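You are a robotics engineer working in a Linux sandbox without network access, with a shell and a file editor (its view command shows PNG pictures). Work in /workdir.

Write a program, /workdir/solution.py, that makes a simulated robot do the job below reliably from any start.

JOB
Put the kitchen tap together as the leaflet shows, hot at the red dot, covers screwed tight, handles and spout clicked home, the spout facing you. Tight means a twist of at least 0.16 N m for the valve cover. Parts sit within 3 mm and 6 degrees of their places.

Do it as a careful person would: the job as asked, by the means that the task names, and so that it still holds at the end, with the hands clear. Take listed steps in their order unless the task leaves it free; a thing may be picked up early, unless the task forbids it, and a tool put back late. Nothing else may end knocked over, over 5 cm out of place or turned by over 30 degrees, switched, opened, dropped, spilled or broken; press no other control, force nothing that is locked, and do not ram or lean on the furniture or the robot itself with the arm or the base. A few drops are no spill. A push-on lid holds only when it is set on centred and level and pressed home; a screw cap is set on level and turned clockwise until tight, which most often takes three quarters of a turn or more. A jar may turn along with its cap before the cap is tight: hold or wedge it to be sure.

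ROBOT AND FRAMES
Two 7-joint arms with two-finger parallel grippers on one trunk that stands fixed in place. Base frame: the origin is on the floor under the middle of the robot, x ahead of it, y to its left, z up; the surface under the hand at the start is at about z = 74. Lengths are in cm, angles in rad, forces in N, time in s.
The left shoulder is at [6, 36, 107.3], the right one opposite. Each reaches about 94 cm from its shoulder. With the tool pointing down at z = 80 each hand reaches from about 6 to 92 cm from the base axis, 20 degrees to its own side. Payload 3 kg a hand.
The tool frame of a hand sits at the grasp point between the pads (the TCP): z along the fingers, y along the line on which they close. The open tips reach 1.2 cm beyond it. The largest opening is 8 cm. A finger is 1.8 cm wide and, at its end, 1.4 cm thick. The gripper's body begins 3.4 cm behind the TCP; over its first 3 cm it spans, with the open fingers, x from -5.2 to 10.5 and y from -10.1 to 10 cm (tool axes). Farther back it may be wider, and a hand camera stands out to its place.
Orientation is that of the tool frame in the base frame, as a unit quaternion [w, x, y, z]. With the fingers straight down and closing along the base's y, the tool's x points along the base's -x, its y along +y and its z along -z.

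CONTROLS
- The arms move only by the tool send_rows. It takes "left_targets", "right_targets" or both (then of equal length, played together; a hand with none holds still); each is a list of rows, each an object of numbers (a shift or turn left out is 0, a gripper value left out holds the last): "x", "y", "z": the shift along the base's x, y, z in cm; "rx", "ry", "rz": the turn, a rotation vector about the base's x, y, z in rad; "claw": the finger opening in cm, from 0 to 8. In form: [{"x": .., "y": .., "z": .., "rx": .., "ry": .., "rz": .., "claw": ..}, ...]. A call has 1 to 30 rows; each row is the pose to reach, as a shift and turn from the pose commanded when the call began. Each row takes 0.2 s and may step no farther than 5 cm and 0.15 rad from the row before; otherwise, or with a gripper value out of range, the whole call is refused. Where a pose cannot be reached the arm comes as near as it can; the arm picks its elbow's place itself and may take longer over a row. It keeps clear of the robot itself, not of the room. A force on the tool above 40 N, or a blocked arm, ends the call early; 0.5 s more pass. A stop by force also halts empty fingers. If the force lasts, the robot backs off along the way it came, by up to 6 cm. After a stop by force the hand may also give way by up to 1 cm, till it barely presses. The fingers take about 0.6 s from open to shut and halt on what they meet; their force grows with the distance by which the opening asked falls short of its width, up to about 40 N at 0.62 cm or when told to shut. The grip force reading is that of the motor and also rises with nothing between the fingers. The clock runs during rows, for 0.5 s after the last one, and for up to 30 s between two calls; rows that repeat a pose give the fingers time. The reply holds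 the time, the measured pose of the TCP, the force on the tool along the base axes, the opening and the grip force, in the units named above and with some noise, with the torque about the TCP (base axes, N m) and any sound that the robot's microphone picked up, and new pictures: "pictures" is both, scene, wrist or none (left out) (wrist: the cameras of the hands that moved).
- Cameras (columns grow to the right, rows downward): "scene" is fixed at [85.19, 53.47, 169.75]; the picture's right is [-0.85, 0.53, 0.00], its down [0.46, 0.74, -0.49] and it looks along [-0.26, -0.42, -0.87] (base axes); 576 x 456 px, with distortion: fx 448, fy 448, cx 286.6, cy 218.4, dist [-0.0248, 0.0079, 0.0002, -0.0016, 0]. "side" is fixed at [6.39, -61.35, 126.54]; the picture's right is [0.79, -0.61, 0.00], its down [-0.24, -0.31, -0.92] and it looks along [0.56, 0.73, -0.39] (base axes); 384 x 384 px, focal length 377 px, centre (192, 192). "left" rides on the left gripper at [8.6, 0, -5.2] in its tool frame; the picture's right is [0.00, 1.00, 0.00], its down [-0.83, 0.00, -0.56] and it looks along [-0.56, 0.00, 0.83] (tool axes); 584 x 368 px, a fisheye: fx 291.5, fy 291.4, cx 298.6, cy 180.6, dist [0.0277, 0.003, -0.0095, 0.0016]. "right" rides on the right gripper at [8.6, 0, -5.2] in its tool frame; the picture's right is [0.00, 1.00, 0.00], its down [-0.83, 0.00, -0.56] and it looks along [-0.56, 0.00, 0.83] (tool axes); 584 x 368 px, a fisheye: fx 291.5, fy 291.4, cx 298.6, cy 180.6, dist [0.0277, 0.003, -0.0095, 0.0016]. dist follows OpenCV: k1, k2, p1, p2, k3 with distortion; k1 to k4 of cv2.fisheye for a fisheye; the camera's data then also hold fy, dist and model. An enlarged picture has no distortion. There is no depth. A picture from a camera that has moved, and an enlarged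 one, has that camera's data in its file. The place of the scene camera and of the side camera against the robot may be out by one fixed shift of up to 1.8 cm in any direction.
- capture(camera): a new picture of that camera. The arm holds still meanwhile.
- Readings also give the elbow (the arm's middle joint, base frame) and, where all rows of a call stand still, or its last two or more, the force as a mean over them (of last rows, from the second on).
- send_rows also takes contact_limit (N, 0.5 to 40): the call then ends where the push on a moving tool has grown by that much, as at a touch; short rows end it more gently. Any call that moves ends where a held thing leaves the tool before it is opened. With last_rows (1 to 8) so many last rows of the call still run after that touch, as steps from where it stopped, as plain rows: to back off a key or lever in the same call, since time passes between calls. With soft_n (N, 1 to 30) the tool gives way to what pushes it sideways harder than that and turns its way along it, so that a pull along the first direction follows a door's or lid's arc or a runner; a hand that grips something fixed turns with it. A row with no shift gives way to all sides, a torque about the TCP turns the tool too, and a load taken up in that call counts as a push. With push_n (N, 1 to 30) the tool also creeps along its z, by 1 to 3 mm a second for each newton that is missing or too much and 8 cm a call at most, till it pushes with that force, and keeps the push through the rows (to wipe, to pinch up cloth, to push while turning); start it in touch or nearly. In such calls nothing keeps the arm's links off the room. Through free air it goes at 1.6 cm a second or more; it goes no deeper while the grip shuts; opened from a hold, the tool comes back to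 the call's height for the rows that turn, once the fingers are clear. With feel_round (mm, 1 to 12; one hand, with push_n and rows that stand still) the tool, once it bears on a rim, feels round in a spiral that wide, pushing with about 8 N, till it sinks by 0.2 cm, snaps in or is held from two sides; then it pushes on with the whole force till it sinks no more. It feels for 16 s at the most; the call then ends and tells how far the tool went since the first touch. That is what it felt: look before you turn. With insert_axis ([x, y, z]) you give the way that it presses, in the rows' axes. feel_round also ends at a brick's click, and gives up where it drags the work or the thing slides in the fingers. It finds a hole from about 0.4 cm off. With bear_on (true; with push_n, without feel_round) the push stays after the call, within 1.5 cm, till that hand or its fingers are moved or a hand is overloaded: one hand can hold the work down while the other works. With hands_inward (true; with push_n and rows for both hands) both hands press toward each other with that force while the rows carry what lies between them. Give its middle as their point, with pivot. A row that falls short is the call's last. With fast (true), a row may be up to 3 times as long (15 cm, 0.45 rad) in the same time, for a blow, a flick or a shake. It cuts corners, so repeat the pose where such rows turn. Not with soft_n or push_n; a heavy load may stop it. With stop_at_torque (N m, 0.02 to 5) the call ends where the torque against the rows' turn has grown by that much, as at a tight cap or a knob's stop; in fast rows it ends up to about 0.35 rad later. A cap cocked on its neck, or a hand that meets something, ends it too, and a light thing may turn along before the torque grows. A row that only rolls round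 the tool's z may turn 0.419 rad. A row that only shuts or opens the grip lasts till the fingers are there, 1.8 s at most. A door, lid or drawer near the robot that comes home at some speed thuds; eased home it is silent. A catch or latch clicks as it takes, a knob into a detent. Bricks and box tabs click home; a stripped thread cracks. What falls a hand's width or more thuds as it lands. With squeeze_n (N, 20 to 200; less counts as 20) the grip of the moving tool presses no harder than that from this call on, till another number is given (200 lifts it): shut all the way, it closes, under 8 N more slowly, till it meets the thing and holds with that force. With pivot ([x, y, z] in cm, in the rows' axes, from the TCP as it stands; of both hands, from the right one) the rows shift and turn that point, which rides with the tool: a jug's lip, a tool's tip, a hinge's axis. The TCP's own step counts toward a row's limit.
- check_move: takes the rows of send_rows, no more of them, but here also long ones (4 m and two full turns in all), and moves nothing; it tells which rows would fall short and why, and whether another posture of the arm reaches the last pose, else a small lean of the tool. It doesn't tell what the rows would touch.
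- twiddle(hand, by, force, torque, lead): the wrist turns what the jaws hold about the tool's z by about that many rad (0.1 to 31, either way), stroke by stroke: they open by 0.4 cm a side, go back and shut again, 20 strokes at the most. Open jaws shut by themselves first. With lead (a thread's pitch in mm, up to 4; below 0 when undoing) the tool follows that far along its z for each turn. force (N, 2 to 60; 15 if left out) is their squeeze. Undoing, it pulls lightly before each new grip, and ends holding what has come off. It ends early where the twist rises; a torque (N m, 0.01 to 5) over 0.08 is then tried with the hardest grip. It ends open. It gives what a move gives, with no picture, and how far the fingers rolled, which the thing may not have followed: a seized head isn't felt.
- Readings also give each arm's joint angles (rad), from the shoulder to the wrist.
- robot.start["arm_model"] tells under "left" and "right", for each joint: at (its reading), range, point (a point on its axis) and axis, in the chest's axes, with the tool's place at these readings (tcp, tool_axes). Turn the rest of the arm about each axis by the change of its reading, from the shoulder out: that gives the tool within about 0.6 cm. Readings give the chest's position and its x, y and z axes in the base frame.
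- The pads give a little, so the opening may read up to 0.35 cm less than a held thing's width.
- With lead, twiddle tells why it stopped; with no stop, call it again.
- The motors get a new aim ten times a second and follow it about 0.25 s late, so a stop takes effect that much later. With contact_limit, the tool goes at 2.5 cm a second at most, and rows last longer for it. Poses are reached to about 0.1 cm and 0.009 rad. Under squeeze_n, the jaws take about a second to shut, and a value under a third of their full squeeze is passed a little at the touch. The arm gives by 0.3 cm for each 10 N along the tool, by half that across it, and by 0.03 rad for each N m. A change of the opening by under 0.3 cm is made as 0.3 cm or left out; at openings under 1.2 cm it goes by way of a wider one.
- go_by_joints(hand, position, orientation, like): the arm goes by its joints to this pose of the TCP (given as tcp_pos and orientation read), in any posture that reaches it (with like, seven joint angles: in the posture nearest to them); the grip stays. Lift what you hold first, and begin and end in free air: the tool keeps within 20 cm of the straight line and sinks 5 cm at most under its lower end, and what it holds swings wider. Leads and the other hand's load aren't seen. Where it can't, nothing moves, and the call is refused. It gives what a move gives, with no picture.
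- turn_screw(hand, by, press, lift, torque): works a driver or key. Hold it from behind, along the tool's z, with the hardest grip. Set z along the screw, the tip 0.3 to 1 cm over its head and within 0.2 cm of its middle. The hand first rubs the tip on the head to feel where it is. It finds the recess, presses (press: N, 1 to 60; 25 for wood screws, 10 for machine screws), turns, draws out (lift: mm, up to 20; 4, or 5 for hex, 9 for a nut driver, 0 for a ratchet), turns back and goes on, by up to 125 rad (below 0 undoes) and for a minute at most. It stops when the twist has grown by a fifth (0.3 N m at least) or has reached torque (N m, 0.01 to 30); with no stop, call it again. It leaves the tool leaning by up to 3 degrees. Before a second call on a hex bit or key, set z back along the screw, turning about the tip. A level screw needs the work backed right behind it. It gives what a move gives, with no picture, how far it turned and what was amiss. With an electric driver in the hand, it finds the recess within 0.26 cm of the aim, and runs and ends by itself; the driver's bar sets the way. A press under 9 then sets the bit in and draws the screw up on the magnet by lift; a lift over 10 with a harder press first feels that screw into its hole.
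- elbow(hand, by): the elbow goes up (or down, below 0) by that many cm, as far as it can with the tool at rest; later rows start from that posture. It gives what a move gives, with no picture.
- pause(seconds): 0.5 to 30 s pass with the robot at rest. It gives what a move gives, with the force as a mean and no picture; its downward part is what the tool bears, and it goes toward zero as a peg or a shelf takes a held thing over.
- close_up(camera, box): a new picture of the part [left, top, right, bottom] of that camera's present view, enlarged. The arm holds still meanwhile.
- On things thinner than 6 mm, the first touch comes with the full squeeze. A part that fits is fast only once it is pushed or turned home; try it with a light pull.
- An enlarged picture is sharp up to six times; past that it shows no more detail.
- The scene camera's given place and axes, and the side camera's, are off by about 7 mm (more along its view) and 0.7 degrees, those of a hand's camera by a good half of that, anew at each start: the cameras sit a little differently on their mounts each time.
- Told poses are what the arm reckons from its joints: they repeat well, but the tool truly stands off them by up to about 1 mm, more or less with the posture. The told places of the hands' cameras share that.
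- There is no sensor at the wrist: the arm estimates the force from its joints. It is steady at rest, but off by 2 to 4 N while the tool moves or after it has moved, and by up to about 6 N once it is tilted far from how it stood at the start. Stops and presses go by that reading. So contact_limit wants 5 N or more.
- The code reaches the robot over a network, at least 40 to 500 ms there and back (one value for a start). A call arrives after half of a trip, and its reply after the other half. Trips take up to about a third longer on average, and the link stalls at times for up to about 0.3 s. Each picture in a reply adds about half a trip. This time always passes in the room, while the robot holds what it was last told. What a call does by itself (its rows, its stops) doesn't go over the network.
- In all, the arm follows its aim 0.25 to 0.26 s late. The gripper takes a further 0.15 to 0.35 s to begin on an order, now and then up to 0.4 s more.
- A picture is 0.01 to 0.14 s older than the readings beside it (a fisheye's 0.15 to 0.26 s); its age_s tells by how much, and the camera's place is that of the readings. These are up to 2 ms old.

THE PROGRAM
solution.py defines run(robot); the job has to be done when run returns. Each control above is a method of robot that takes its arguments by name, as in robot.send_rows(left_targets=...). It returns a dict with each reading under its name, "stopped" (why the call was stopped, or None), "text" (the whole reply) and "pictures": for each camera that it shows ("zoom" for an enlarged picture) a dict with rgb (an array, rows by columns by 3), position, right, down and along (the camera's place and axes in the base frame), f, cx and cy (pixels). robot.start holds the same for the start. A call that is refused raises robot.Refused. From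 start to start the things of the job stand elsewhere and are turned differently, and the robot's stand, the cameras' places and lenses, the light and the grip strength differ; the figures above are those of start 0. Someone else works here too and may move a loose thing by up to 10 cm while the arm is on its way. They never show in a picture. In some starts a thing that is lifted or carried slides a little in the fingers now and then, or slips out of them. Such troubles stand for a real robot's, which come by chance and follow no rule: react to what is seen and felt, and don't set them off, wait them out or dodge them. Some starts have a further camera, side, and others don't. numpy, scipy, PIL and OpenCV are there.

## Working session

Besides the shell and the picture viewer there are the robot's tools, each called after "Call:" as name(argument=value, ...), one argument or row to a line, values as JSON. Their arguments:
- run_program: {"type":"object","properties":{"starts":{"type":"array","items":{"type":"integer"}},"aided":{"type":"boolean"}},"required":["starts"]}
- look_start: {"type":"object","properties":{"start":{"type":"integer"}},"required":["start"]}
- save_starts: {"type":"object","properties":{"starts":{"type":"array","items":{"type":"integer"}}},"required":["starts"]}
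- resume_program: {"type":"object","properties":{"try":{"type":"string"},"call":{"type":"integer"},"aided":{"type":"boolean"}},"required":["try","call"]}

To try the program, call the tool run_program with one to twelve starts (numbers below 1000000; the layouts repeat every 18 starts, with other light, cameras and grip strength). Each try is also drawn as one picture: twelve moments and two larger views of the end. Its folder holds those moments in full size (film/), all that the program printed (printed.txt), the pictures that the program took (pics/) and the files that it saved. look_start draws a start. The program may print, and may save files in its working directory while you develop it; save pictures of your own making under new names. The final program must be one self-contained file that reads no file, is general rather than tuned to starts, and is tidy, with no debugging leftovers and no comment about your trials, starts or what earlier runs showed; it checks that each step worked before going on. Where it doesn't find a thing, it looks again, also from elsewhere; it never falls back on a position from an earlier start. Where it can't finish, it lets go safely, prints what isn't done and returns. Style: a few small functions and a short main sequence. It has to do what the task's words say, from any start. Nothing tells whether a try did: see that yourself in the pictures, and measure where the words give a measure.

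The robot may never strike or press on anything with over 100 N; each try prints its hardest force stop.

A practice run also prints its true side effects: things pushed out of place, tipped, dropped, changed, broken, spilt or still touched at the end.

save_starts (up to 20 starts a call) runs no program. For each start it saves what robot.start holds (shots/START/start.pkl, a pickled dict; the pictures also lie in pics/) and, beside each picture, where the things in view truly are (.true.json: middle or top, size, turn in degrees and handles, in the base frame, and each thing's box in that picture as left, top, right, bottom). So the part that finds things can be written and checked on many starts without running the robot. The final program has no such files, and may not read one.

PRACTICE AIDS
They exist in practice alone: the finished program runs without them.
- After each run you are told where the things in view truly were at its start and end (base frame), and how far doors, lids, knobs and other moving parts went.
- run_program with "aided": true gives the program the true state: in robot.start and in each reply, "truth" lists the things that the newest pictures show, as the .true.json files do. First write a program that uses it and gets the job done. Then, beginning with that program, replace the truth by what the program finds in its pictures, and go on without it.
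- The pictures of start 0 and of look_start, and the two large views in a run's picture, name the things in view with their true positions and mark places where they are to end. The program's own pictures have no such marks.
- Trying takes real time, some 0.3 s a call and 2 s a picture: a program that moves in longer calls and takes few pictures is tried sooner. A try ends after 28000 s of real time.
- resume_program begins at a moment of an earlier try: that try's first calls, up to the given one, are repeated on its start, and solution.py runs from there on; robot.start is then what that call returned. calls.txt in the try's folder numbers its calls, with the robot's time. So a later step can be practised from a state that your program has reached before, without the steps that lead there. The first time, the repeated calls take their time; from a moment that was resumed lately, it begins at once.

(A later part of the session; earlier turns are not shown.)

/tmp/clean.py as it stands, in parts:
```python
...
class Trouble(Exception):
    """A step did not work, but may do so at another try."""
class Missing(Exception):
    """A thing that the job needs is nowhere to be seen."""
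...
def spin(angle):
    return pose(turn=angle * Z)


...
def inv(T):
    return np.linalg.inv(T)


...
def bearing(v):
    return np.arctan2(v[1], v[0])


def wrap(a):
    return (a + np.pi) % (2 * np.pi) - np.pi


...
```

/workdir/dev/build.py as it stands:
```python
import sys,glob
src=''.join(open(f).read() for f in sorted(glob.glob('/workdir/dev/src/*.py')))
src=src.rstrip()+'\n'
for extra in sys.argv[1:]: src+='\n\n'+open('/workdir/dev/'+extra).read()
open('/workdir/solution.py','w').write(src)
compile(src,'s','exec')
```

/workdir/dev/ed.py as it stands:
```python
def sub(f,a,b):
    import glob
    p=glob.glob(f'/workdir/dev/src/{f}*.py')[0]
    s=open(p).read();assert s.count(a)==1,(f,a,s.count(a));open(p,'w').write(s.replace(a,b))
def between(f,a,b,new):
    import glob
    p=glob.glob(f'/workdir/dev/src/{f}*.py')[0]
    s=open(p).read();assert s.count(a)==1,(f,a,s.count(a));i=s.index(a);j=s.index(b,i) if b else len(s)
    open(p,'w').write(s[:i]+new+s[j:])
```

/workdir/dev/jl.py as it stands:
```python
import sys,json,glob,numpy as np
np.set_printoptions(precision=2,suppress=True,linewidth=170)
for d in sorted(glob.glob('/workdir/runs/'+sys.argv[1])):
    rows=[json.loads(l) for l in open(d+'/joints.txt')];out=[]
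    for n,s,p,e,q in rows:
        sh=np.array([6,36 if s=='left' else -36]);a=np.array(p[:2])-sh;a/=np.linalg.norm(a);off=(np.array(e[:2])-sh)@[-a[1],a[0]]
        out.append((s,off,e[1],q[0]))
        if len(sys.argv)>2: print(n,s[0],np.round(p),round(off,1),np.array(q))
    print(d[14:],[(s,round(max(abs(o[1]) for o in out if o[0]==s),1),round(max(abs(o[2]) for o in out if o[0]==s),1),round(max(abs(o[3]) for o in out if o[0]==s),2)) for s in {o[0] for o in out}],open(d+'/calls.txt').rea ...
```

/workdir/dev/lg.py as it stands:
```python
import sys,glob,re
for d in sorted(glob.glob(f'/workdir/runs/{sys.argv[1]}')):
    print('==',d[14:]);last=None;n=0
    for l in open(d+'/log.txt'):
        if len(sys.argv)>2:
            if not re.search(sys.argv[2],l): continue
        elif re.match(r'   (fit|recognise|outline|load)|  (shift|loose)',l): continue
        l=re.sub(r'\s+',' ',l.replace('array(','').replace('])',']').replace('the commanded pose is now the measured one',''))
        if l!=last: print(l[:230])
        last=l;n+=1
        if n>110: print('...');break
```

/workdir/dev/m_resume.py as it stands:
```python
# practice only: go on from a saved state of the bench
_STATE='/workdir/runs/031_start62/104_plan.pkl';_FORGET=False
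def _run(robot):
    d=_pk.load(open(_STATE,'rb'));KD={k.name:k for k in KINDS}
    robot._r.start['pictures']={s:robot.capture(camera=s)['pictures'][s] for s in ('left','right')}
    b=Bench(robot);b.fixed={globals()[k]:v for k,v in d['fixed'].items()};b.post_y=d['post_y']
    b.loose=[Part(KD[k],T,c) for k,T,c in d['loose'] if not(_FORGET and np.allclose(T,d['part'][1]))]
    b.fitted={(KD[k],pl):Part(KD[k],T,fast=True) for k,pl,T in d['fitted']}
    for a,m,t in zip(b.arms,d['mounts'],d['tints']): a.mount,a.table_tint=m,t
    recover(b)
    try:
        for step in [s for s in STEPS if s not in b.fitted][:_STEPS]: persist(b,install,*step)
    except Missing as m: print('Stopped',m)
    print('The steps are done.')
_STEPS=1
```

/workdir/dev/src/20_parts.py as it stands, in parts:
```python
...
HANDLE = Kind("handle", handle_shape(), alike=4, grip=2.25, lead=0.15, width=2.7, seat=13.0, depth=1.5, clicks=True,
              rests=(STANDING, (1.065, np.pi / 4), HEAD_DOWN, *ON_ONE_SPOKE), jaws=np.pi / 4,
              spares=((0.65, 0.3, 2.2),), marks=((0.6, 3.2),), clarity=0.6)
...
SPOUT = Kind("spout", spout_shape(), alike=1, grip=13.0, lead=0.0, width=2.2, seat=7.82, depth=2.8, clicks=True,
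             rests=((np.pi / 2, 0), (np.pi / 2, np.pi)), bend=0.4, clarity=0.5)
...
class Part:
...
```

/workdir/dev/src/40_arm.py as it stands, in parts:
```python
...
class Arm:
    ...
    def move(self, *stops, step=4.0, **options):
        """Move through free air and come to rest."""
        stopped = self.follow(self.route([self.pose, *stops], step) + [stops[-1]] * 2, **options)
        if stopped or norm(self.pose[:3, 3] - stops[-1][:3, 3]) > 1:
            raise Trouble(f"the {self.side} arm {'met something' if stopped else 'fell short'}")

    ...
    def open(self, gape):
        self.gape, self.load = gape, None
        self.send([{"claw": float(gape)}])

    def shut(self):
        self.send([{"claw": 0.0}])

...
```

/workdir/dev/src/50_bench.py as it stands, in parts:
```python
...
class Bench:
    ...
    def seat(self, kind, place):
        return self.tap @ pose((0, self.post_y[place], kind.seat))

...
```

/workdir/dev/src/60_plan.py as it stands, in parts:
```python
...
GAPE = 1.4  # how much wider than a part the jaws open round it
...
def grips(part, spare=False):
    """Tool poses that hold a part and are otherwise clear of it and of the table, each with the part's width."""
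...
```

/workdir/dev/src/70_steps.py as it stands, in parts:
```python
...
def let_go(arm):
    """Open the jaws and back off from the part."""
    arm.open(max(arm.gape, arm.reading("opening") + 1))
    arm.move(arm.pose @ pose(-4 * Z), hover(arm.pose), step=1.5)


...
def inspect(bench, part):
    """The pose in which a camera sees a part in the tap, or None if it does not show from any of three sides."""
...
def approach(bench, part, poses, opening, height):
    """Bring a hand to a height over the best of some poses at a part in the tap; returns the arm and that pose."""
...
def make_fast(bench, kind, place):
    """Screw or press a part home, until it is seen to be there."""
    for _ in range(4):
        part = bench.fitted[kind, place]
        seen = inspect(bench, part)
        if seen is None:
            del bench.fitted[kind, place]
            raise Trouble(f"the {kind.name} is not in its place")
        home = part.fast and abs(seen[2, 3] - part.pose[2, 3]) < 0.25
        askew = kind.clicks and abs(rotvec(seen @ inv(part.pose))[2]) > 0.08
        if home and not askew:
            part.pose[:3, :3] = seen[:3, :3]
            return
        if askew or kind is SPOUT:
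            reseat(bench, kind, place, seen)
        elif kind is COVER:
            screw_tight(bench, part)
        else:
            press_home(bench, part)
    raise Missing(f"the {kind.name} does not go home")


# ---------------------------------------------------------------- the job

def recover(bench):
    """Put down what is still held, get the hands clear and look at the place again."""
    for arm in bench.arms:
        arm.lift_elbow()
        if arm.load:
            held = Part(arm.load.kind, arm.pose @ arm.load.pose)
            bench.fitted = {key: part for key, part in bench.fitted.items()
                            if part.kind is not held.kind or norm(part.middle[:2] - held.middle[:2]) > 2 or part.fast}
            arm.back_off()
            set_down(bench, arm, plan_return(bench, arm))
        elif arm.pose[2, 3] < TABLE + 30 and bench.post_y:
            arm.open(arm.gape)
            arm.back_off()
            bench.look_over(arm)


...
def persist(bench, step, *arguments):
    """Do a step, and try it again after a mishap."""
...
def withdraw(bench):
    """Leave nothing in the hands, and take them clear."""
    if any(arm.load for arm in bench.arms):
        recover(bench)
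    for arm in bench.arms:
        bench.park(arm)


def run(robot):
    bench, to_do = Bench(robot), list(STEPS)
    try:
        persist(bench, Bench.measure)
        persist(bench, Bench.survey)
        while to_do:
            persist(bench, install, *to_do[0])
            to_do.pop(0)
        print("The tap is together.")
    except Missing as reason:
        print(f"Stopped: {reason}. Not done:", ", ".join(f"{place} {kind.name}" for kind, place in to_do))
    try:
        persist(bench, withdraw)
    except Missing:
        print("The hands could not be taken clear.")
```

```bash
cd /workdir/dev; python3 - <<'E'
from ed import *
sub('70','''    raise Missing(f"the {kind.name} does not go home")

''','''    raise Missing(f"the {kind.name} does not go home")


def square_up(bench, place):
    """See that a handle still stands square to the board, and turn it back if it has been brushed."""
    part = bench.fitted[HANDLE, place]
    for _ in range(3):
        seen = inspect(bench, part)
        if seen is None:
            raise Trouble(f"the {place} handle does not show")
        off = wrap(4 * bearing((inv(bench.tap) @ seen)[:, 0])) / 4
        if abs(off) < 0.06:
            return
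        arm, T = approach(bench, part, [T for T, _ in grips(Part(HANDLE, seen))], HANDLE.width + GAPE, 0)
        arm.shut()
        arm.move(seen @ spin(-off) @ inv(seen) @ T, stop_at_torque=0.6)
        let_go(arm)
    raise Missing(f"the {place} handle does not stay square")

''')
sub('70','''        print("The tap is together.")
    except Missing as reason:
        print(f"Stopped: {reason}. Not done:", ", ".join(f"{place} {kind.name}" for kind, place in to_do))
''','''        for place in ("hot", "cold"):
            persist(bench, square_up, place)
        print("The tap is together.")
    except Missing as reason:
        left = ", ".join(f"{place} {kind.name}" for kind, place in to_do)
        print(f"Stopped: {reason}. Not done: {left or 'the last check of the handles'}.")
''')
s=open('m_resume.py').read()
s=s.replace("    recover(b)\n","    b.loose=[];b.fitted[SPOUT,'middle']=Part(SPOUT,b.seat(SPOUT,'middle'),fast=True)\n    for pl in ('hot','cold'): persist(b,square_up,pl)\n    withdraw(b)\n")
open('m_sq.py','w').write(s)
E
python3 build.py dbg.py m_sq.py
```

```text
(no output)
```

Call:
resume_program(
  try="031_start62",
  call=275,
)

```text
start 62: the program ran to its end; ended at 729 s after 21 calls; force stops 0; side effects: none; picture: runs/046_start62/film.png
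truly, at the start (base frame, cm): hot tap valve middle [46.2, 27.8, 77.0], turned -15.0 degrees; cold tap valve middle [54.3, -3.3, 77.0], turned 62.0 degrees; spout bush middle [42.9, -7.9, 75.4], turned -141.0 degrees; valve cover middle [78.8, 18.7, 75.3], turned -74.0 degrees; hot tap handle middle [52.8, -19.6, 75.6], turned 133.0 degrees; valve cover middle [68.0, 42.3, 75.3], turned -90.0 degrees; cold tap handle middle [56.2, -31.3, 75.6], turned 94.0 degrees; tap spout middle [73.5, -27.5, 75.2], turned -133.0 degrees
truly, at the end (base frame, cm): spout bush middle [64.5, -1.0, 83.2], turned -180.0 degrees; valve cover middle [64.5, -8.5, 85.1], turned -124.0 degrees; hot tap handle middle [64.5, 6.6, 88.6], turned -180.0 degrees; valve cover middle [64.5, 6.5, 85.1], turned -130.0 degrees; cold tap handle middle [64.5, -8.4, 88.6], turned 91.0 degrees; tap spout middle [58.6, -1.8, 91.9], turned -82.0 degrees
The steps are done.
```

```bash
cd /workdir/dev; cut -c1-150 ../runs/046_start62/log.txt
```

```text
   fit 1 <genexpr> handle 0.69 [64.47  6.57 86.99  0.   90.71]
   fit 2 <genexpr> handle 0.69 [64.47  6.56 86.99  0.   90.75]
   fit 3 <genexpr> handle 0.69 [64.48  6.56 86.96  0.   90.84]
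   fit 4 <genexpr> handle 0.69 [64.47  6.57 86.99  0.   90.73]
   fit 5 <genexpr> handle 0.69 [64.47  6.56 86.99  0.   90.71]
  seen handle True (-0.01, 0)
   fit 6 <genexpr> handle 0.67 [64.43 -8.44 86.96  0.   -7.12]
   fit 7 <genexpr> handle 0.67 [64.42 -8.44 86.96  0.   -7.09]
   fit 8 <genexpr> handle 0.68 [64.44 -8.43 86.95  0.   -6.92]
   fit 9 <genexpr> handle 0.7 [64.43 -8.43 86.95  0.   -7.02]
   fit 10 <genexpr> handle 0.55 [64.49 -8.4  86.93  0.   -6.24]
  seen handle True (-0.05, -7)
  touch square_up right [64.4 -8.4 89.4  0.1  0.1 -0.   2.2]
   fit 11 <genexpr> handle 0.67 [64.44 -8.42 86.98  0.    1.15]
   fit 12 <genexpr> handle 0.66 [64.43 -8.42 86.98  0.    1.18]
   fit 13 <genexpr> handle 0.69 [64.44 -8.42 87.    0.    0.91]
   fit 14 <genexpr> handle 0.66 [64.43 -8.42 86.98  0.    1.19]
   fit 15 <genexpr> handle 0.68 [64.43 -8.42 86.99  0.    1.07]
  seen handle True (-0.0, 0)
The steps are done.
cpu 4
```

```bash
cd /workdir/dev; cp -r src src_bak_046; python3 build.py dbg.py
```

```text
(no output)
```

Call:
run_program(
  starts=[65,66,67,68,69,70,71,72,73,74,75,76],
)

```text
start 65: the program ran to its end; ended at 715 s after 277 calls; force stops 0; side effects: none; picture: runs/047_start65/film.png
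truly, at the start (base frame, cm): hot tap valve middle [63.8, 29.1, 77.0], turned 56.0 degrees; cold tap valve middle [53.5, 7.3, 77.0], turned -71.0 degrees; spout bush middle [86.3, 24.4, 75.4], turned -80.0 degrees; valve cover middle [82.7, 45.8, 75.3], turned -98.0 degrees; hot tap handle middle [58.1, -3.6, 75.6], turned -24.0 degrees; valve cover middle [74.9, 39.2, 75.3], turned -154.0 degrees; cold tap handle middle [66.1, -14.4, 75.6], turned 36.0 degrees; tap spout middle [82.2, -16.2, 75.2], turned -124.0 degrees
truly, at the end (base frame, cm): hot tap valve middle [74.5, 16.5, 85.5], turned 90.0 degrees; cold tap valve middle [74.4, 1.5, 85.5], turned -29.0 degrees; spout bush middle [84.5, 17.0, 75.4], turned -81.0 degrees; valve cover middle [74.5, 16.5, 85.1], turned -152.0 degrees; hot tap handle middle [74.5, 16.5, 88.6], turned -1.0 degrees; valve cover middle [74.5, 1.5, 85.1], turned 179.0 degrees; cold tap handle middle [74.4, 1.5, 88.6], turned 0.0 degrees; tap spout middle [82.2, -16.2, 75.2], turned -124.0 degrees
Trying again: the bush is not where it was.
Trying again: no way is found to bring the bush to its place.
Trying again: no way is found to bring the bush to its place.
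Trying again: no way is found to bring the bush to its place.
Trying again: no way is found to bring the bush to its place.
Trying again: no way is found to bring the bush to its place.
Trying again: no way is found to bring the bush to its place.
Trying again: no way is found to bring the bush to its place.
Stopped: a step failed again and again. Not done: middle bush, middle spout.

start 66: the program ran to its end; ended at 822 s after 331 calls; force stops 0; side effects: none; picture: runs/047_start66/film.png
truly, at the start (base frame, cm): hot tap valve middle [61.6, 27.5, 77.0], turned 63.0 degrees; cold tap valve middle [68.7, 28.6, 77.0], turned 86.0 degrees; spout bush middle [58.1, -8.2, 75.4], turned 156.0 degrees; valve cover middle [86.4, 34.2, 75.3], turned 38.0 degrees; hot tap handle middle [58.8, -16.4, 75.6], turned -65.0 degrees; valve cover middle [74.6, 37.7, 75.3], turned -62.0 degrees; cold tap handle middle [46.6, -23.1, 75.6], turned 23.0 degrees; tap spout middle [74.2, -32.4, 75.2], turned -122.0 degrees
truly, at the end (base frame, cm): hot tap valve middle [69.5, 6.5, 85.5], turned -30.0 degrees; cold tap valve middle [69.5, -8.6, 85.5], turned 90.0 degrees; spout bush middle [69.6, -1.0, 83.3], turned 151.0 degrees; valve cover middle [69.5, -8.5, 85.1], turned 40.0 degrees; hot tap handle middle [69.5, 6.5, 88.6], turned -1.0 degrees; valve cover middle [69.5, 6.5, 85.1], turned -111.0 degrees; cold tap handle middle [69.5, -8.6, 88.6], turned 91.0 degrees; tap spout middle [63.5, -1.0, 91.9], turned -90.0 degrees
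Trying again: the cover slipped out of the fingers.
Trying again: the cover is not where it was.
Trying again: the handle slipped out of the fingers.
The tap is together.

start 67: the program ran to its end; ended at 748 s after 284 calls; force stops 0; side effects: none; picture: runs/047_start67/film.png
truly, at the start (base frame, cm): hot tap valve middle [47.2, 22.3, 77.0], turned -173.0 degrees; cold tap valve middle [78.5, 26.3, 77.0], turned 89.0 degrees; spout bush middle [55.1, 9.6, 75.4], turned -127.0 degrees; valve cover middle [73.3, 48.8, 75.3], turned -20.0 degrees; hot tap handle middle [50.3, 2.0, 75.6], turned -2.0 degrees; valve cover middle [60.0, 45.5, 75.3], turned -100.0 degrees; cold tap handle middle [54.7, -11.1, 75.6], turned -99.0 degrees; tap spout middle [70.8, -16.1, 75.2], turned -119.0 degrees
truly, at the end (base frame, cm): hot tap valve middle [64.5, 21.5, 85.5], turned -151.0 degrees; cold tap valve middle [64.4, 6.5, 85.5], turned -30.0 degrees; spout bush middle [64.6, 14.0, 83.3], turned -148.0 degrees; valve cover middle [64.5, 21.5, 85.1], turned -51.0 degrees; hot tap handle middle [64.5, 21.5, 88.6], turned 0.0 degrees; valve cover middle [64.5, 6.5, 85.1], turned -134.0 degrees; cold tap handle middle [64.4, 6.5, 88.6], turned -90.0 degrees; tap spout middle [58.5, 14.0, 91.9], turned -89.0 degrees
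The tap is together.

start 68: the program ran to its end; ended at 927 s after 313 calls; force stops 0; side effects: none; picture: runs/047_start68/film.png
truly, at the start (base frame, cm): hot tap valve middle [71.1, -2.7, 77.0], turned 150.0 degrees; cold tap valve middle [76.6, 8.2, 77.0], turned 118.0 degrees; spout bush middle [50.1, -3.2, 75.4], turned 33.0 degrees; valve cover middle [78.3, 20.9, 75.3], turned 137.0 degrees; hot tap handle middle [48.6, -18.4, 75.6], turned 114.0 degrees; valve cover middle [68.4, 25.7, 75.3], turned 69.0 degrees; cold tap handle middle [42.8, -30.5, 75.6], turned 19.0 degrees; tap spout middle [72.5, -35.3, 75.2], turned -150.0 degrees; tap leaflet middle [94.9, -0.6, 87.3], turned -89.0 degrees
truly, at the end (base frame, cm): hot tap valve middle [64.5, 1.5, 85.5], turned -90.0 degrees; cold tap valve middle [64.5, -13.5, 85.5], turned 91.0 degrees; spout bush middle [64.5, -6.0, 83.2], turned 0.0 degrees; valve cover middle [64.5, -13.5, 85.1], turned 57.0 degrees; hot tap handle middle [64.5, 1.5, 88.6], turned 90.0 degrees; valve cover middle [64.5, 1.5, 85.1], turned 47.0 degrees; cold tap handle middle [64.5, -13.5, 88.6], turned 2.0 degrees; tap spout middle [58.5, -6.0, 91.9], turned -89.0 degrees
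The tap is together.

start 69: the program ran to its end; ended at 709 s after 304 calls; force stops 0; side effects: none; picture: runs/047_start69/film.png
truly, at the start (base frame, cm): hot tap valve middle [57.0, 17.1, 77.0], turned -63.0 degrees; cold tap valve middle [77.2, 17.6, 77.0], turned -52.0 degrees; spout bush middle [78.5, 37.4, 75.4], turned 133.0 degrees; valve cover middle [64.7, 49.1, 75.3], turned 175.0 degrees; hot tap handle middle [39.5, 0.8, 75.6], turned 61.0 degrees; valve cover middle [54.3, 34.7, 75.3], turned -174.0 degrees; cold tap handle middle [50.9, -22.0, 75.6], turned -84.0 degrees; tap spout middle [74.3, -22.8, 75.2], turned -119.0 degrees
truly, at the end (base frame, cm): hot tap valve middle [64.5, 16.5, 85.5], turned -149.0 degrees; cold tap valve middle [64.5, 1.6, 85.5], turned -91.0 degrees; spout bush middle [64.6, 9.0, 83.3], turned 123.0 degrees; valve cover middle [64.5, 16.5, 85.1], turned 152.0 degrees; hot tap handle middle [64.5, 16.5, 88.6], turned -180.0 degrees; valve cover middle [64.5, 1.5, 85.1], turned 163.0 degrees; cold tap handle middle [64.5, 1.6, 88.6], turned -89.0 degrees; tap spout middle [58.5, 9.0, 91.9], turned -90.0 degrees
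Trying again: the handle slipped out of the fingers.
Trying again: the right arm fell short.
The tap is together.

start 70: the program ran to its end; ended at 783 s after 356 calls; force stops 0; side effects: none; picture: runs/047_start70/film.png
truly, at the start (base frame, cm): hot tap valve middle [83.6, 0.0, 77.0], turned -109.0 degrees; cold tap valve middle [51.5, 8.4, 77.0], turned -123.0 degrees; spout bush middle [52.1, -10.3, 75.4], turned -150.0 degrees; valve cover middle [84.2, 27.2, 75.3], turned 35.0 degrees; hot tap handle middle [52.9, -19.5, 75.6], turned -35.0 degrees; valve cover middle [57.7, 9.3, 75.3], turned 162.0 degrees; cold tap handle middle [69.0, -39.4, 75.6], turned -152.0 degrees; tap spout middle [83.4, -30.2, 75.2], turned -118.0 degrees
truly, at the end (base frame, cm): hot tap valve middle [69.5, 6.5, 85.5], turned -30.0 degrees; cold tap valve middle [69.5, -8.5, 85.5], turned -90.0 degrees; spout bush middle [69.6, -0.9, 83.2], turned -178.0 degrees; valve cover middle [69.5, 6.5, 85.1], turned -13.0 degrees; hot tap handle middle [69.5, 6.5, 88.6], turned 0.0 degrees; valve cover middle [69.5, -8.5, 85.1], turned 151.0 degrees; cold tap handle middle [69.5, -8.5, 88.6], turned 180.0 degrees; tap spout middle [42.0, -30.3, 75.2], turned 176.0 degrees
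Trying again: the cover is not where it was.
Trying again: row 1 steps farther than a row can; nothing moved.
Trying again: row 1 steps farther than a row can; nothing moved.
Trying again: the right arm fell short.
Trying again: the right arm fell short.
Trying again: the right arm fell short.
Trying again: the right arm fell short.
Trying again: the right arm fell short.
Trying again: the right arm fell short.
Stopped: a step failed again and again. Not done: middle spout.
Trying again: the right arm fell short.
Trying again: the right arm fell short.
Trying again: the right arm fell short.
Trying again: the right arm fell short.
Trying again: the right arm fell short.
Trying again: the right arm fell short.
Trying again: the right arm fell short.
Trying again: the right arm fell short.
The hands could not be taken clear.

start 71: the program ran to its end; ended at 775 s after 305 calls; force stops 0; side effects: none; picture: runs/047_start71/film.png
truly, at the start (base frame, cm): hot tap valve middle [47.1, 10.4, 77.0], turned -33.0 degrees; cold tap valve middle [59.9, -5.7, 77.0], turned 82.0 degrees; spout bush middle [79.1, 29.2, 75.4], turned 159.0 degrees; valve cover middle [71.5, 28.0, 75.3], turned -123.0 degrees; hot tap handle middle [61.8, -21.2, 75.6], turned 22.0 degrees; valve cover middle [72.5, 35.0, 75.3], turned 1.0 degrees; cold tap handle middle [56.1, -33.3, 75.6], turned -163.0 degrees; tap spout middle [77.7, -31.6, 75.2], turned -129.0 degrees
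truly, at the end (base frame, cm): hot tap valve middle [69.5, 6.5, 85.5], turned -29.0 degrees; cold tap valve middle [69.5, -8.5, 85.5], turned 150.0 degrees; spout bush middle [69.5, -1.0, 83.2], turned 151.0 degrees; valve cover middle [69.5, -8.5, 85.1], turned -116.0 degrees; hot tap handle middle [69.5, 6.5, 88.6], turned 0.0 degrees; valve cover middle [69.5, 6.5, 85.1], turned -46.0 degrees; cold tap handle middle [69.5, -8.5, 88.6], turned 89.0 degrees; tap spout middle [63.5, -1.0, 91.9], turned -90.0 degrees
Trying again: the handle slipped out of the fingers.
The tap is together.

start 72: the program ran to its end; ended at 756 s after 305 calls; force stops 0; side effects: none; picture: runs/047_start72/film.png
truly, at the start (base frame, cm): hot tap valve middle [79.9, 9.4, 77.0], turned 50.0 degrees; cold tap valve middle [52.1, 29.0, 77.0], turned -117.0 degrees; spout bush middle [57.3, 22.6, 75.4], turned -11.0 degrees; valve cover middle [71.6, 47.5, 75.3], turned -61.0 degrees; hot tap handle middle [45.9, 3.0, 75.6], turned 135.0 degrees; valve cover middle [54.7, 43.4, 75.3], turned -149.0 degrees; cold tap handle middle [50.8, -12.5, 75.6], turned -40.0 degrees; tap spout middle [69.8, -16.6, 75.2], turned -122.0 degrees
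truly, at the end (base frame, cm): hot tap valve middle [64.5, 21.5, 85.5], turned 30.0 degrees; cold tap valve middle [64.5, 6.5, 85.5], turned -151.0 degrees; spout bush middle [64.6, 14.0, 83.3], turned -61.0 degrees; valve cover middle [64.5, 21.5, 85.1], turned -86.0 degrees; hot tap handle middle [64.5, 21.5, 88.6], turned 180.0 degrees; valve cover middle [64.5, 6.5, 85.1], turned 172.0 degrees; cold tap handle middle [64.5, 6.5, 88.6], turned 0.0 degrees; tap spout middle [58.5, 14.0, 91.9], turned -90.0 degrees
The tap is together.

start 73: the program ran to its end; ended at 1113 s after 450 calls; force stops 1, the hardest at 40 N; side effects: none; picture: runs/047_start73/film.png
truly, at the start (base frame, cm): hot tap valve middle [73.8, 22.3, 77.0], turned -110.0 degrees; cold tap valve middle [51.4, 28.0, 77.0], turned -1.0 degrees; spout bush middle [81.5, 7.4, 75.4], turned 56.0 degrees; valve cover middle [84.8, 21.3, 75.3], turned -34.0 degrees; hot tap handle middle [54.6, -29.0, 75.6], turned 47.0 degrees; valve cover middle [69.1, 27.9, 75.3], turned -12.0 degrees; cold tap handle middle [53.0, -41.9, 75.6], turned 65.0 degrees; tap spout middle [75.1, -31.8, 75.2], turned -126.0 degrees
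truly, at the end (base frame, cm): hot tap valve middle [69.5, 1.5, 85.5], turned 30.0 degrees; cold tap valve middle [69.5, -13.5, 85.5], turned 30.0 degrees; spout bush middle [69.5, -5.9, 83.3], turned -4.0 degrees; valve cover middle [69.5, -13.5, 85.1], turned -61.0 degrees; hot tap handle middle [69.5, 1.5, 88.6], turned 1.0 degrees; valve cover middle [69.5, 1.5, 85.1], turned -34.0 degrees; cold tap handle middle [69.5, -13.5, 88.6], turned 91.0 degrees; tap spout middle [63.5, -6.0, 91.9], turned -90.0 degrees
Trying again: the valve slipped out of the fingers.
Trying again: the left arm met something.
Trying again: the left arm met something.
Trying again: the left arm met something.
Trying again: the cover slipped out of the fingers.
Trying again: the handle is not where it was.
Trying again: the handle slipped out of the fingers.
Trying again: the right arm fell short.
Trying again: the right arm fell short.
The tap is together.

start 74: the program ran to its end; ended at 775 s after 286 calls; force stops 0; side effects: none; picture: runs/047_start74/film.png
truly, at the start (base frame, cm): hot tap valve middle [64.7, 27.8, 77.0], turned 25.0 degrees; cold tap valve middle [78.5, 32.6, 77.0], turned 9.0 degrees; spout bush middle [53.2, -3.2, 75.4], turned -38.0 degrees; valve cover middle [70.9, 29.8, 75.3], turned -96.0 degrees; hot tap handle middle [51.0, -13.8, 75.6], turned 95.0 degrees; valve cover middle [57.6, 38.2, 75.3], turned 79.0 degrees; cold tap handle middle [46.8, -24.9, 75.6], turned 66.0 degrees; tap spout middle [72.8, -31.3, 75.2], turned -125.0 degrees
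truly, at the end (base frame, cm): hot tap valve middle [64.5, 6.5, 85.5], turned -30.0 degrees; cold tap valve middle [64.5, -8.5, 85.5], turned -30.0 degrees; spout bush middle [64.5, -1.0, 83.3], turned -44.0 degrees; valve cover middle [64.5, -8.5, 85.1], turned -123.0 degrees; hot tap handle middle [64.5, 6.5, 88.6], turned 90.0 degrees; valve cover middle [64.5, 6.5, 85.1], turned 40.0 degrees; cold tap handle middle [64.5, -8.5, 88.6], turned 90.0 degrees; tap spout middle [58.5, -1.0, 91.9], turned -90.0 degrees
The tap is together.

start 75: the program ran to its end; ended at 769 s after 311 calls; force stops 0; side effects: none; picture: runs/047_start75/film.png
truly, at the start (base frame, cm): hot tap valve middle [54.2, 22.9, 77.0], turned -173.0 degrees; cold tap valve middle [85.6, 39.6, 77.0], turned -60.0 degrees; spout bush middle [76.8, 1.2, 75.4], turned 126.0 degrees; valve cover middle [66.8, 37.0, 75.3], turned 18.0 degrees; hot tap handle middle [58.1, -15.2, 75.6], turned 84.0 degrees; valve cover middle [52.7, 32.0, 75.3], turned -119.0 degrees; cold tap handle middle [41.5, -7.8, 75.6], turned -30.0 degrees; tap spout middle [77.1, -25.2, 75.2], turned -118.0 degrees; tap leaflet middle [93.0, 14.6, 87.3], turned -86.0 degrees
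truly, at the end (base frame, cm): hot tap valve middle [64.5, 11.5, 85.5], turned 150.0 degrees; cold tap valve middle [64.5, -3.4, 85.5], turned -82.0 degrees; spout bush middle [64.6, 4.0, 83.3], turned -152.0 degrees; valve cover middle [64.5, 11.5, 85.1], turned -24.0 degrees; hot tap handle middle [64.5, 11.5, 88.6], turned 91.0 degrees; valve cover middle [64.5, -3.5, 85.1], turned -150.0 degrees; cold tap handle middle [64.5, -3.4, 88.6], turned -89.0 degrees; tap spout middle [58.5, 4.0, 91.9], turned -89.0 degrees
Trying again: the bush has slid too far in the jaws.
The tap is together.

start 76: the program ran to its end; ended at 883 s after 370 calls; force stops 0; side effects: none; picture: runs/047_start76/film.png
truly, at the start (base frame, cm): hot tap valve middle [86.1, -15.3, 77.0], turned 139.0 degrees; cold tap valve middle [84.6, -4.3, 77.0], turned 180.0 degrees; spout bush middle [55.5, -6.2, 75.4], turned -160.0 degrees; valve cover middle [81.1, 25.3, 75.3], turned 34.0 degrees; hot tap handle middle [56.1, -19.7, 75.6], turned -100.0 degrees; valve cover middle [71.6, 23.5, 75.3], turned 119.0 degrees; cold tap handle middle [50.9, -38.1, 75.6], turned 77.0 degrees; tap spout middle [84.3, -33.1, 75.2], turned -126.0 degrees
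truly, at the end (base frame, cm): hot tap valve middle [74.4, 1.5, 85.5], turned -149.0 degrees; cold tap valve middle [74.5, -13.5, 85.5], turned 90.0 degrees; spout bush middle [74.4, -6.0, 83.3], turned 180.0 degrees; valve cover middle [74.5, 1.5, 85.1], turned 12.0 degrees; hot tap handle middle [74.4, 1.5, 88.6], turned -89.0 degrees; valve cover middle [74.5, -13.5, 85.1], turned 131.0 degrees; cold tap handle middle [74.5, -13.5, 88.6], turned 91.0 degrees; tap spout middle [68.5, -6.0, 91.9], turned -90.0 degrees
Trying again: no way is found to bring the valve to its place.
Trying again: the handle is not where it was.
Trying again: row 1 steps farther than a row can; nothing moved.
The tap is together.
```

```bash
cd /workdir/dev; python3 lg.py 047_start70 | tail -42 | cut -c1-200; python3 jl.py 047_start70 1 | awk '$1>262 && $1<312'; grep -E "elbow|check_move" ../runs/047_start70/calls.txt | tr '\n' ';'
```

```text
 seen cover True (0.08, -3) 
PLAN #154 cover [57.7 9.2 74. 0. ] ('right', 3.8, [57.7, 9.2, 76. , 0. , 0. , 2.2], [69.5, -8.6, 85.8, 0. , -0. , 1. ], 0) cpu 4.3 
Trying again: the cover is not where it was. 
PLAN #166 cover [50.4 3.5 74. 0. ] ('right', 3.8, [50.4, 3.5, 76. , 0. , -0. , 1.4], [69.5, -8.6, 85.8, 0. , -0. , 1. ], 0) cpu 4.4 
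 push 8 left 0.55 off [0.01 0.01] F [-1.4, 2.5, 2.1] True 
 seen cover False (0.48, 0) 
 touch screw_tight right [69.5 -8.6 86.2 0. -0. 0. 1.2] 
 # 191 twiddle 483.6 fingers rolled: 18.675 
 # 192 twiddle 507.9 fingers rolled: 0.506 STOP the twist at the wrist rose to the torque asked for 
 seen cover True (-0.01, 0) 
PLAN #198 handle hot [ 53. -19.5 74. 0. ] ('left', 2.7, [ 53. , -19.5, 76.4, -0. , -0. , -1.4], [69.5, 6.4, 89.4, -0. , -0. , -0.8], 0) cpu 0.5 
 push 8 left 0.14 off [ 0.03 -0.04] F [-0.2, 1.0, 4.0] True 
 # 215 send_ro 553.0 heard: snap 
 push 30 left 0.03 off [ 0.03 -0.03] F [1.2, 0.0, 3.9] True 
 seen handle True (-0.0, -1) 
PLAN #221 handle cold [ 69. -39.5 74. 0. ] ('right', 2.7, [ 69. , -39.5, 76.4, 0. , -0. , 1.3], [69.5, -8.6, 89.4, 0. , -0. , 0.8], 0) cpu 0.4 
 push 8 left 0.01 off [-0.04 -0.02] F [0.0, 2.1, 2.2] False 
 # 238 send_ro 597.2 heard: snap 
 push 30 left -0.13 off [0.09 0.08] F [1.0, 1.4, 2.7] True 
 seen handle True (-0.02, 0) 
PLAN #243 bush [ 52.1 -10.4 74. 0. ] ('right', 3.3, [ 52.1, -10.4, 77.1, 0. , -0. , 1.2], [69.5, -1.1, 84.9, 0. , -0. , 0.8], 0) cpu 2.8 
 push 8 left 1.7 off [ 0.07 -0.01] F [-0.2, 0.6, 1.7] True 
 # 259 send_ro 648.7 the right tool went since the first touch: [-0.17, -0.07, -0.8] 
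 seen bush False (0.91, 0) 
 touch press_home right [69.5 -1.1 85.9 0. -0. 0. 0.9] 
 push 7 left 0.98 off [0.01 0. ] F [-0.4, 0.8, 1.9] True 
 push 30 left -0.01 off [-0.04 0.1 ] F [0.0, 0.4, 0.0] False 
 seen bush True (0.12, 5) 
PLAN #274 spout [ 75.6 -21.3 75.2 90. ] ('right', 2.2, [ 78.7, -36.3, 75.6, 0.3, 0.2, 2.1], [69. , -1.4, 97.2, 1.2, -0.2, -1.3], 0) cpu 0.1 
Trying again: row 1 steps farther than a row can; nothing moved. 
 push 6 left -0.17 off [ 0.02 -0.02] F [-1.3, 1.1, -1.4] False 
 # 296 check_m None right hand would fall short: row 3, 4, 6 (row 3: joint 4 at its end (1 is at the shoulder); short by 3.7 cm and 0.628 rad; another posture o 
 # 297 check_m None right hand would fall short: row 2, 3, 4 (row 2: joint 4 at its end (1 is at the shoulder); short by 4.8 cm and 0.384 rad; another posture o 
 # 298 check_m None right hand would fall short: row 2, 4 (row 2: joint 4 at its end (1 is at the shoulder); short by 3.2 cm and 0.244 rad; another posture of t 
PLAN #299 spout [ 46.7 -19.4 75.2 90. ] ('right', 2.2, [ 34.6, -28.7, 75.5, 0.2, -0.1, 1. ], [69. , -1.3, 97.2, 1.3, -0.1, -1.3], 0) cpu 0.2 
Trying again: row 1 steps farther than a row can; nothing moved. 
 push 6 left -0.17 off [ 0.01 -0.03] F [1.2, 2.2, -0.2] False 
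Trying again: the right arm fell short. 
Stopped: a step failed again and again. Not done: middle spout. 
Trying again: the right arm fell short. 
The hands could not be taken clear. 
cpu 58 
265 r [67. -2. 95.] 0.5 [ 0.55  0.52 -0.05  1.67  0.04  0.85 -0.02]
266 r [70. -1. 95.] -0.2 [ 0.49  0.67  0.02  1.41 -0.01  1.06 -0.37]
267 r [69. -1. 88.] -0.2 [ 0.49  0.75  0.02  1.44 -0.01  0.94 -0.36]
268 r [70. -1. 87.] -0.3 [ 0.49  0.78  0.02  1.44 -0.02  0.93 -0.36]
269 r [70. -1. 86.] -0.2 [ 0.49  0.8   0.02  1.42 -0.02  0.91 -0.36]
270 r [69. -1. 86.] -0.3 [ 0.49  0.79  0.02  1.43 -0.02  0.92 -0.36]
271 r [70. -1. 95.] -0.3 [ 0.48  0.67  0.03  1.4  -0.02  1.07 -0.36]
272 r [67. -2. 95.] 0.3 [ 0.53  0.52 -0.03  1.68  0.02  0.84 -0.01]
275 r [67. -2. 95.] 0.4 [ 0.53  0.52 -0.03  1.68  0.02  0.84 -0.01]
276 r [ 80. -38.  84.] -4.4 [-0.23  1.09  0.25  0.96  0.06  1.33 -2.25]
279 r [ 79. -38.  80.] -4.6 [-0.24  1.1   0.24  1.05  0.07  1.21 -2.24]
281 r [ 79. -36.  76.] -4.6 [-0.2   1.13  0.21  1.11  0.11  1.11 -2.21]
282 r [ 79. -36.  76.] -4.6 [-0.2   1.13  0.21  1.1   0.11  1.11 -2.21]
283 r [ 80. -38.  84.] -4.4 [-0.23  1.03  0.22  1.06  0.11  1.26 -2.2 ]
284 r [ 79. -38. 108.] -3.3 [-0.2   0.96  0.25  0.57  0.1   1.8  -2.08]
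286 r [ 79. -38. 108.] -3.0 [-0.2   1.01  0.27  0.48  0.07  1.85 -2.07]
287 r [ 35. -28.  89.] 6.6 [-0.14 -0.43  0.54  3.02  0.44  0.54 -0.97]
288 r [ 35. -28.  82.] 1.5 [-0.3  -0.06  0.64  3.02  0.23  0.17 -0.83]
289 r [ 35. -28.  80.] -2.7 [-0.35  0.08  0.48  2.99 -0.49  0.09 -0.33]
290 r [ 35. -28.  80.] -2.7 [-0.35  0.08  0.48  2.99 -0.49  0.09 -0.33]
291 r [ 35. -28.  89.] 8.1 [-0.22 -0.45  0.66  3.01  0.52  0.55 -1.01]
292 r [ 32. -29.  97.] 13.7 [-0.39 -0.7   0.7   2.83  0.41  1.23 -0.36]
293 r [ 32. -29.  97.] 6.2 [-0.05 -0.58  0.35  2.84  0.18  1.16 -0.17]
300 r [ 32. -29.  97.] 6.2 [-0.05 -0.58  0.35  2.84  0.19  1.16 -0.17]
301 r [ 34. -30.  84.] 18.3 [-0.85 -0.6   1.35  3.02  1.6   0.71 -2.  ]
302 r [ 34. -30.  84.] 8.2 [-0.55 -0.29  0.98  3.03  1.45  0.39 -1.98]
305 r [ 34. -30.  80.] -2.4 [-0.58  0.16  0.94  2.86  1.87  0.04 -2.6 ]
307 r [ 35. -29.  76.] -2.9 [-0.06  0.35  0.37  2.66  2.41  0.07 -3.1 ]
308 r [ 35. -29.  76.] -2.9 [-0.07  0.35  0.37  2.66  2.41  0.07 -3.1 ]
309 r [ 34. -30.  84.] -12.5 [-1.32  0.43  1.64  2.8   2.12 -0.31 -2.86]
310 r [ 34. -30.  95.] -10.7 [-1.96  0.41  2.19  2.64  2.85 -0.57 -3.64]
66 107.2 s elbow;74 115.9 s check_move;75 116.0 s check_move;77 119.7 s check_move;78 119.8 s check_move;79 119.9 s check_move;101 164.1 s check_move;123 205.4 s check_move;143 239.6 s check_move;154 352.2 s check_move;166 375.8 s check_move;186 408.0 s check_move;198 517.3 s check_move;221 563.6 s check_move;243 606.4 s check_move;264 654.8 s check_move;274 677.3 s check_move;292 716.8 s elbow;295 718.7 s check_move;296 718.8 s check_move;297 718.9 s check_move;298 719.0 s check_move;301 723.8 s elbow;310 736.4 s elbow;
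```

```bash
cd /workdir/dev; python3 lg.py 047_start76 | head -12 | cut -c1-200; python3 lg.py 047_start76 | grep -B6 -A4 "row 1" | cut -c1-200; python3 jl.py '047*'
```

```text
== 047_start76
SURVEY 0 
PLAN #76 valve hot [ 86.4 -15.3 74. 0. ] ('right', 2.2, [ 86.1, -15.4, 77.5, 0.1, -0.2, 0.3], [74.4, 1.4, 85.9, 0.3, 0. , 1.6], 0) cpu 0.2 
 push 8 left 0.05 off [-0.05 0.07] F [2.0, 2.6, -1.7] False 
 seen valve True (0.17, 0) 
 # 100 check_m None right hand would fall short: row 5, 6, 7, 8 (row 5: joint 7 at its end (1 is at the shoulder); short by 0.6 cm and 1.012 rad; another postur 
 # 101 check_m None right hand would fall short: row 5, 6, 7, 8 (row 5: joint 7 at its end (1 is at the shoulder); short by 0.6 cm and 1.012 rad; another postur 
 # 102 check_m None right hand would fall short: row 5, 6, 7, 8 (row 5: joint 7 at its end (1 is at the shoulder); short by 0.6 cm and 0.942 rad; another postur 
 # 103 check_m None right hand would fall short: row 5, 6, 7, 8 (row 5: joint 7 at its end (1 is at the shoulder); short by 0.6 cm and 0.942 rad; another postur 
 # 104 check_m None right hand would fall short: row 5, 6, 7, 8, 9 (row 5: joint 7 at its end (1 is at the shoulder); short by 0.6 cm and 1.012 rad; another pos 
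 # 105 check_m None right hand would fall short: row 5, 6, 7, 8, 9, 10 (row 5: joint 7 at its end (1 is at the shoulder); short by 0.6 cm and 1.012 rad; another 
 # 106 check_m None right hand would fall short: row 5, 6, 7, 8, 9 (row 5: joint 7 at its end (1 is at the shoulder); short by 0.6 cm and 0.942 rad; another pos 
 seen bush False (-0.01, 1) 
 touch press_home right [74.4 -5.9 85.9 0. -0. 0. 0.9] 
 push 7 left -0.01 off [-0.01 -0.01] F [0.4, 2.5, 0.8] False 
 push 30 left 0.0 off [0.09 0.05] F [-1.2, 1.8, 3.4] True 
 seen bush True (0.03, 1) 
PLAN #318 spout [ 77.4 -23.2 75.2 90. ] ('right', 2.2, [ 78.8, -38.5, 75.6, 0.4, 0.2, 2. ], [74. , -6.3, 97.2, 1.2, -0.2, -1.3], 0) cpu 0.2 
Trying again: row 1 steps farther than a row can; nothing moved. 
 push 6 left -0.16 off [ 0.01 -0.02] F [-0.5, -0.5, -1.9] False 
PLAN #339 spout [39.6 11.7 75.2 90. ] ('right', 2.2, [35.9, -3.2, 75.6, 0.4, 0.1, 1.7], [74. , -6.3, 97.2, 1.2, -0.2, -1.3], 0) cpu 0.1 
 LOAD True 2.3 [0.04 0.12 0.27] [ 0.01 -0.02 -0.04] true-fit None 
 push 8 left 0.32 off [ 0.01 -0.01] F [0.1, 2.3, -1.4] True 
047_start65 [('left', np.float64(13.7), 44.3, 0.7), ('right', np.float64(7.5), 38.2, 0.69)] 1
047_start66 [('left', np.float64(10.5), 39.1, 0.6), ('right', np.float64(15.9), 47.2, 0.72)] 2
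047_start67 [('left', np.float64(12.7), 42.0, 0.77), ('right', np.float64(14.3), 42.3, 0.77)] 2
047_start68 [('left', np.float64(12.5), 39.6, 0.72), ('right', np.float64(13.9), 39.7, 0.84)] 2
047_start69 [('left', np.float64(12.4), 43.4, 0.73), ('right', np.float64(13.6), 42.9, 0.76)] 3
047_start70 [('left', np.float64(10.7), 38.4, 0.66), ('right', np.float64(18.3), 46.4, 1.97)] 4
047_start71 [('left', np.float64(11.0), 40.2, 0.78), ('right', np.float64(10.2), 41.5, 0.73)] 2
047_start72 [('left', np.float64(12.5), 43.4, 0.85), ('right', np.float64(14.2), 43.1, 0.79)] 2
047_start73 [('left', np.float64(9.5), 39.3, 0.62), ('right', np.float64(14.4), 41.2, 0.79)] 4
047_start74 [('left', np.float64(11.5), 41.4, 0.77), ('right', np.float64(10.1), 44.4, 0.71)] 3
047_start75 [('left', np.float64(12.1), 43.9, 0.82), ('right', np.float64(9.9), 39.3, 0.75)] 3
047_start76 [('left', np.float64(10.8), 41.4, 0.73), ('right', np.float64(16.0), 43.4, 0.79)] 4
```

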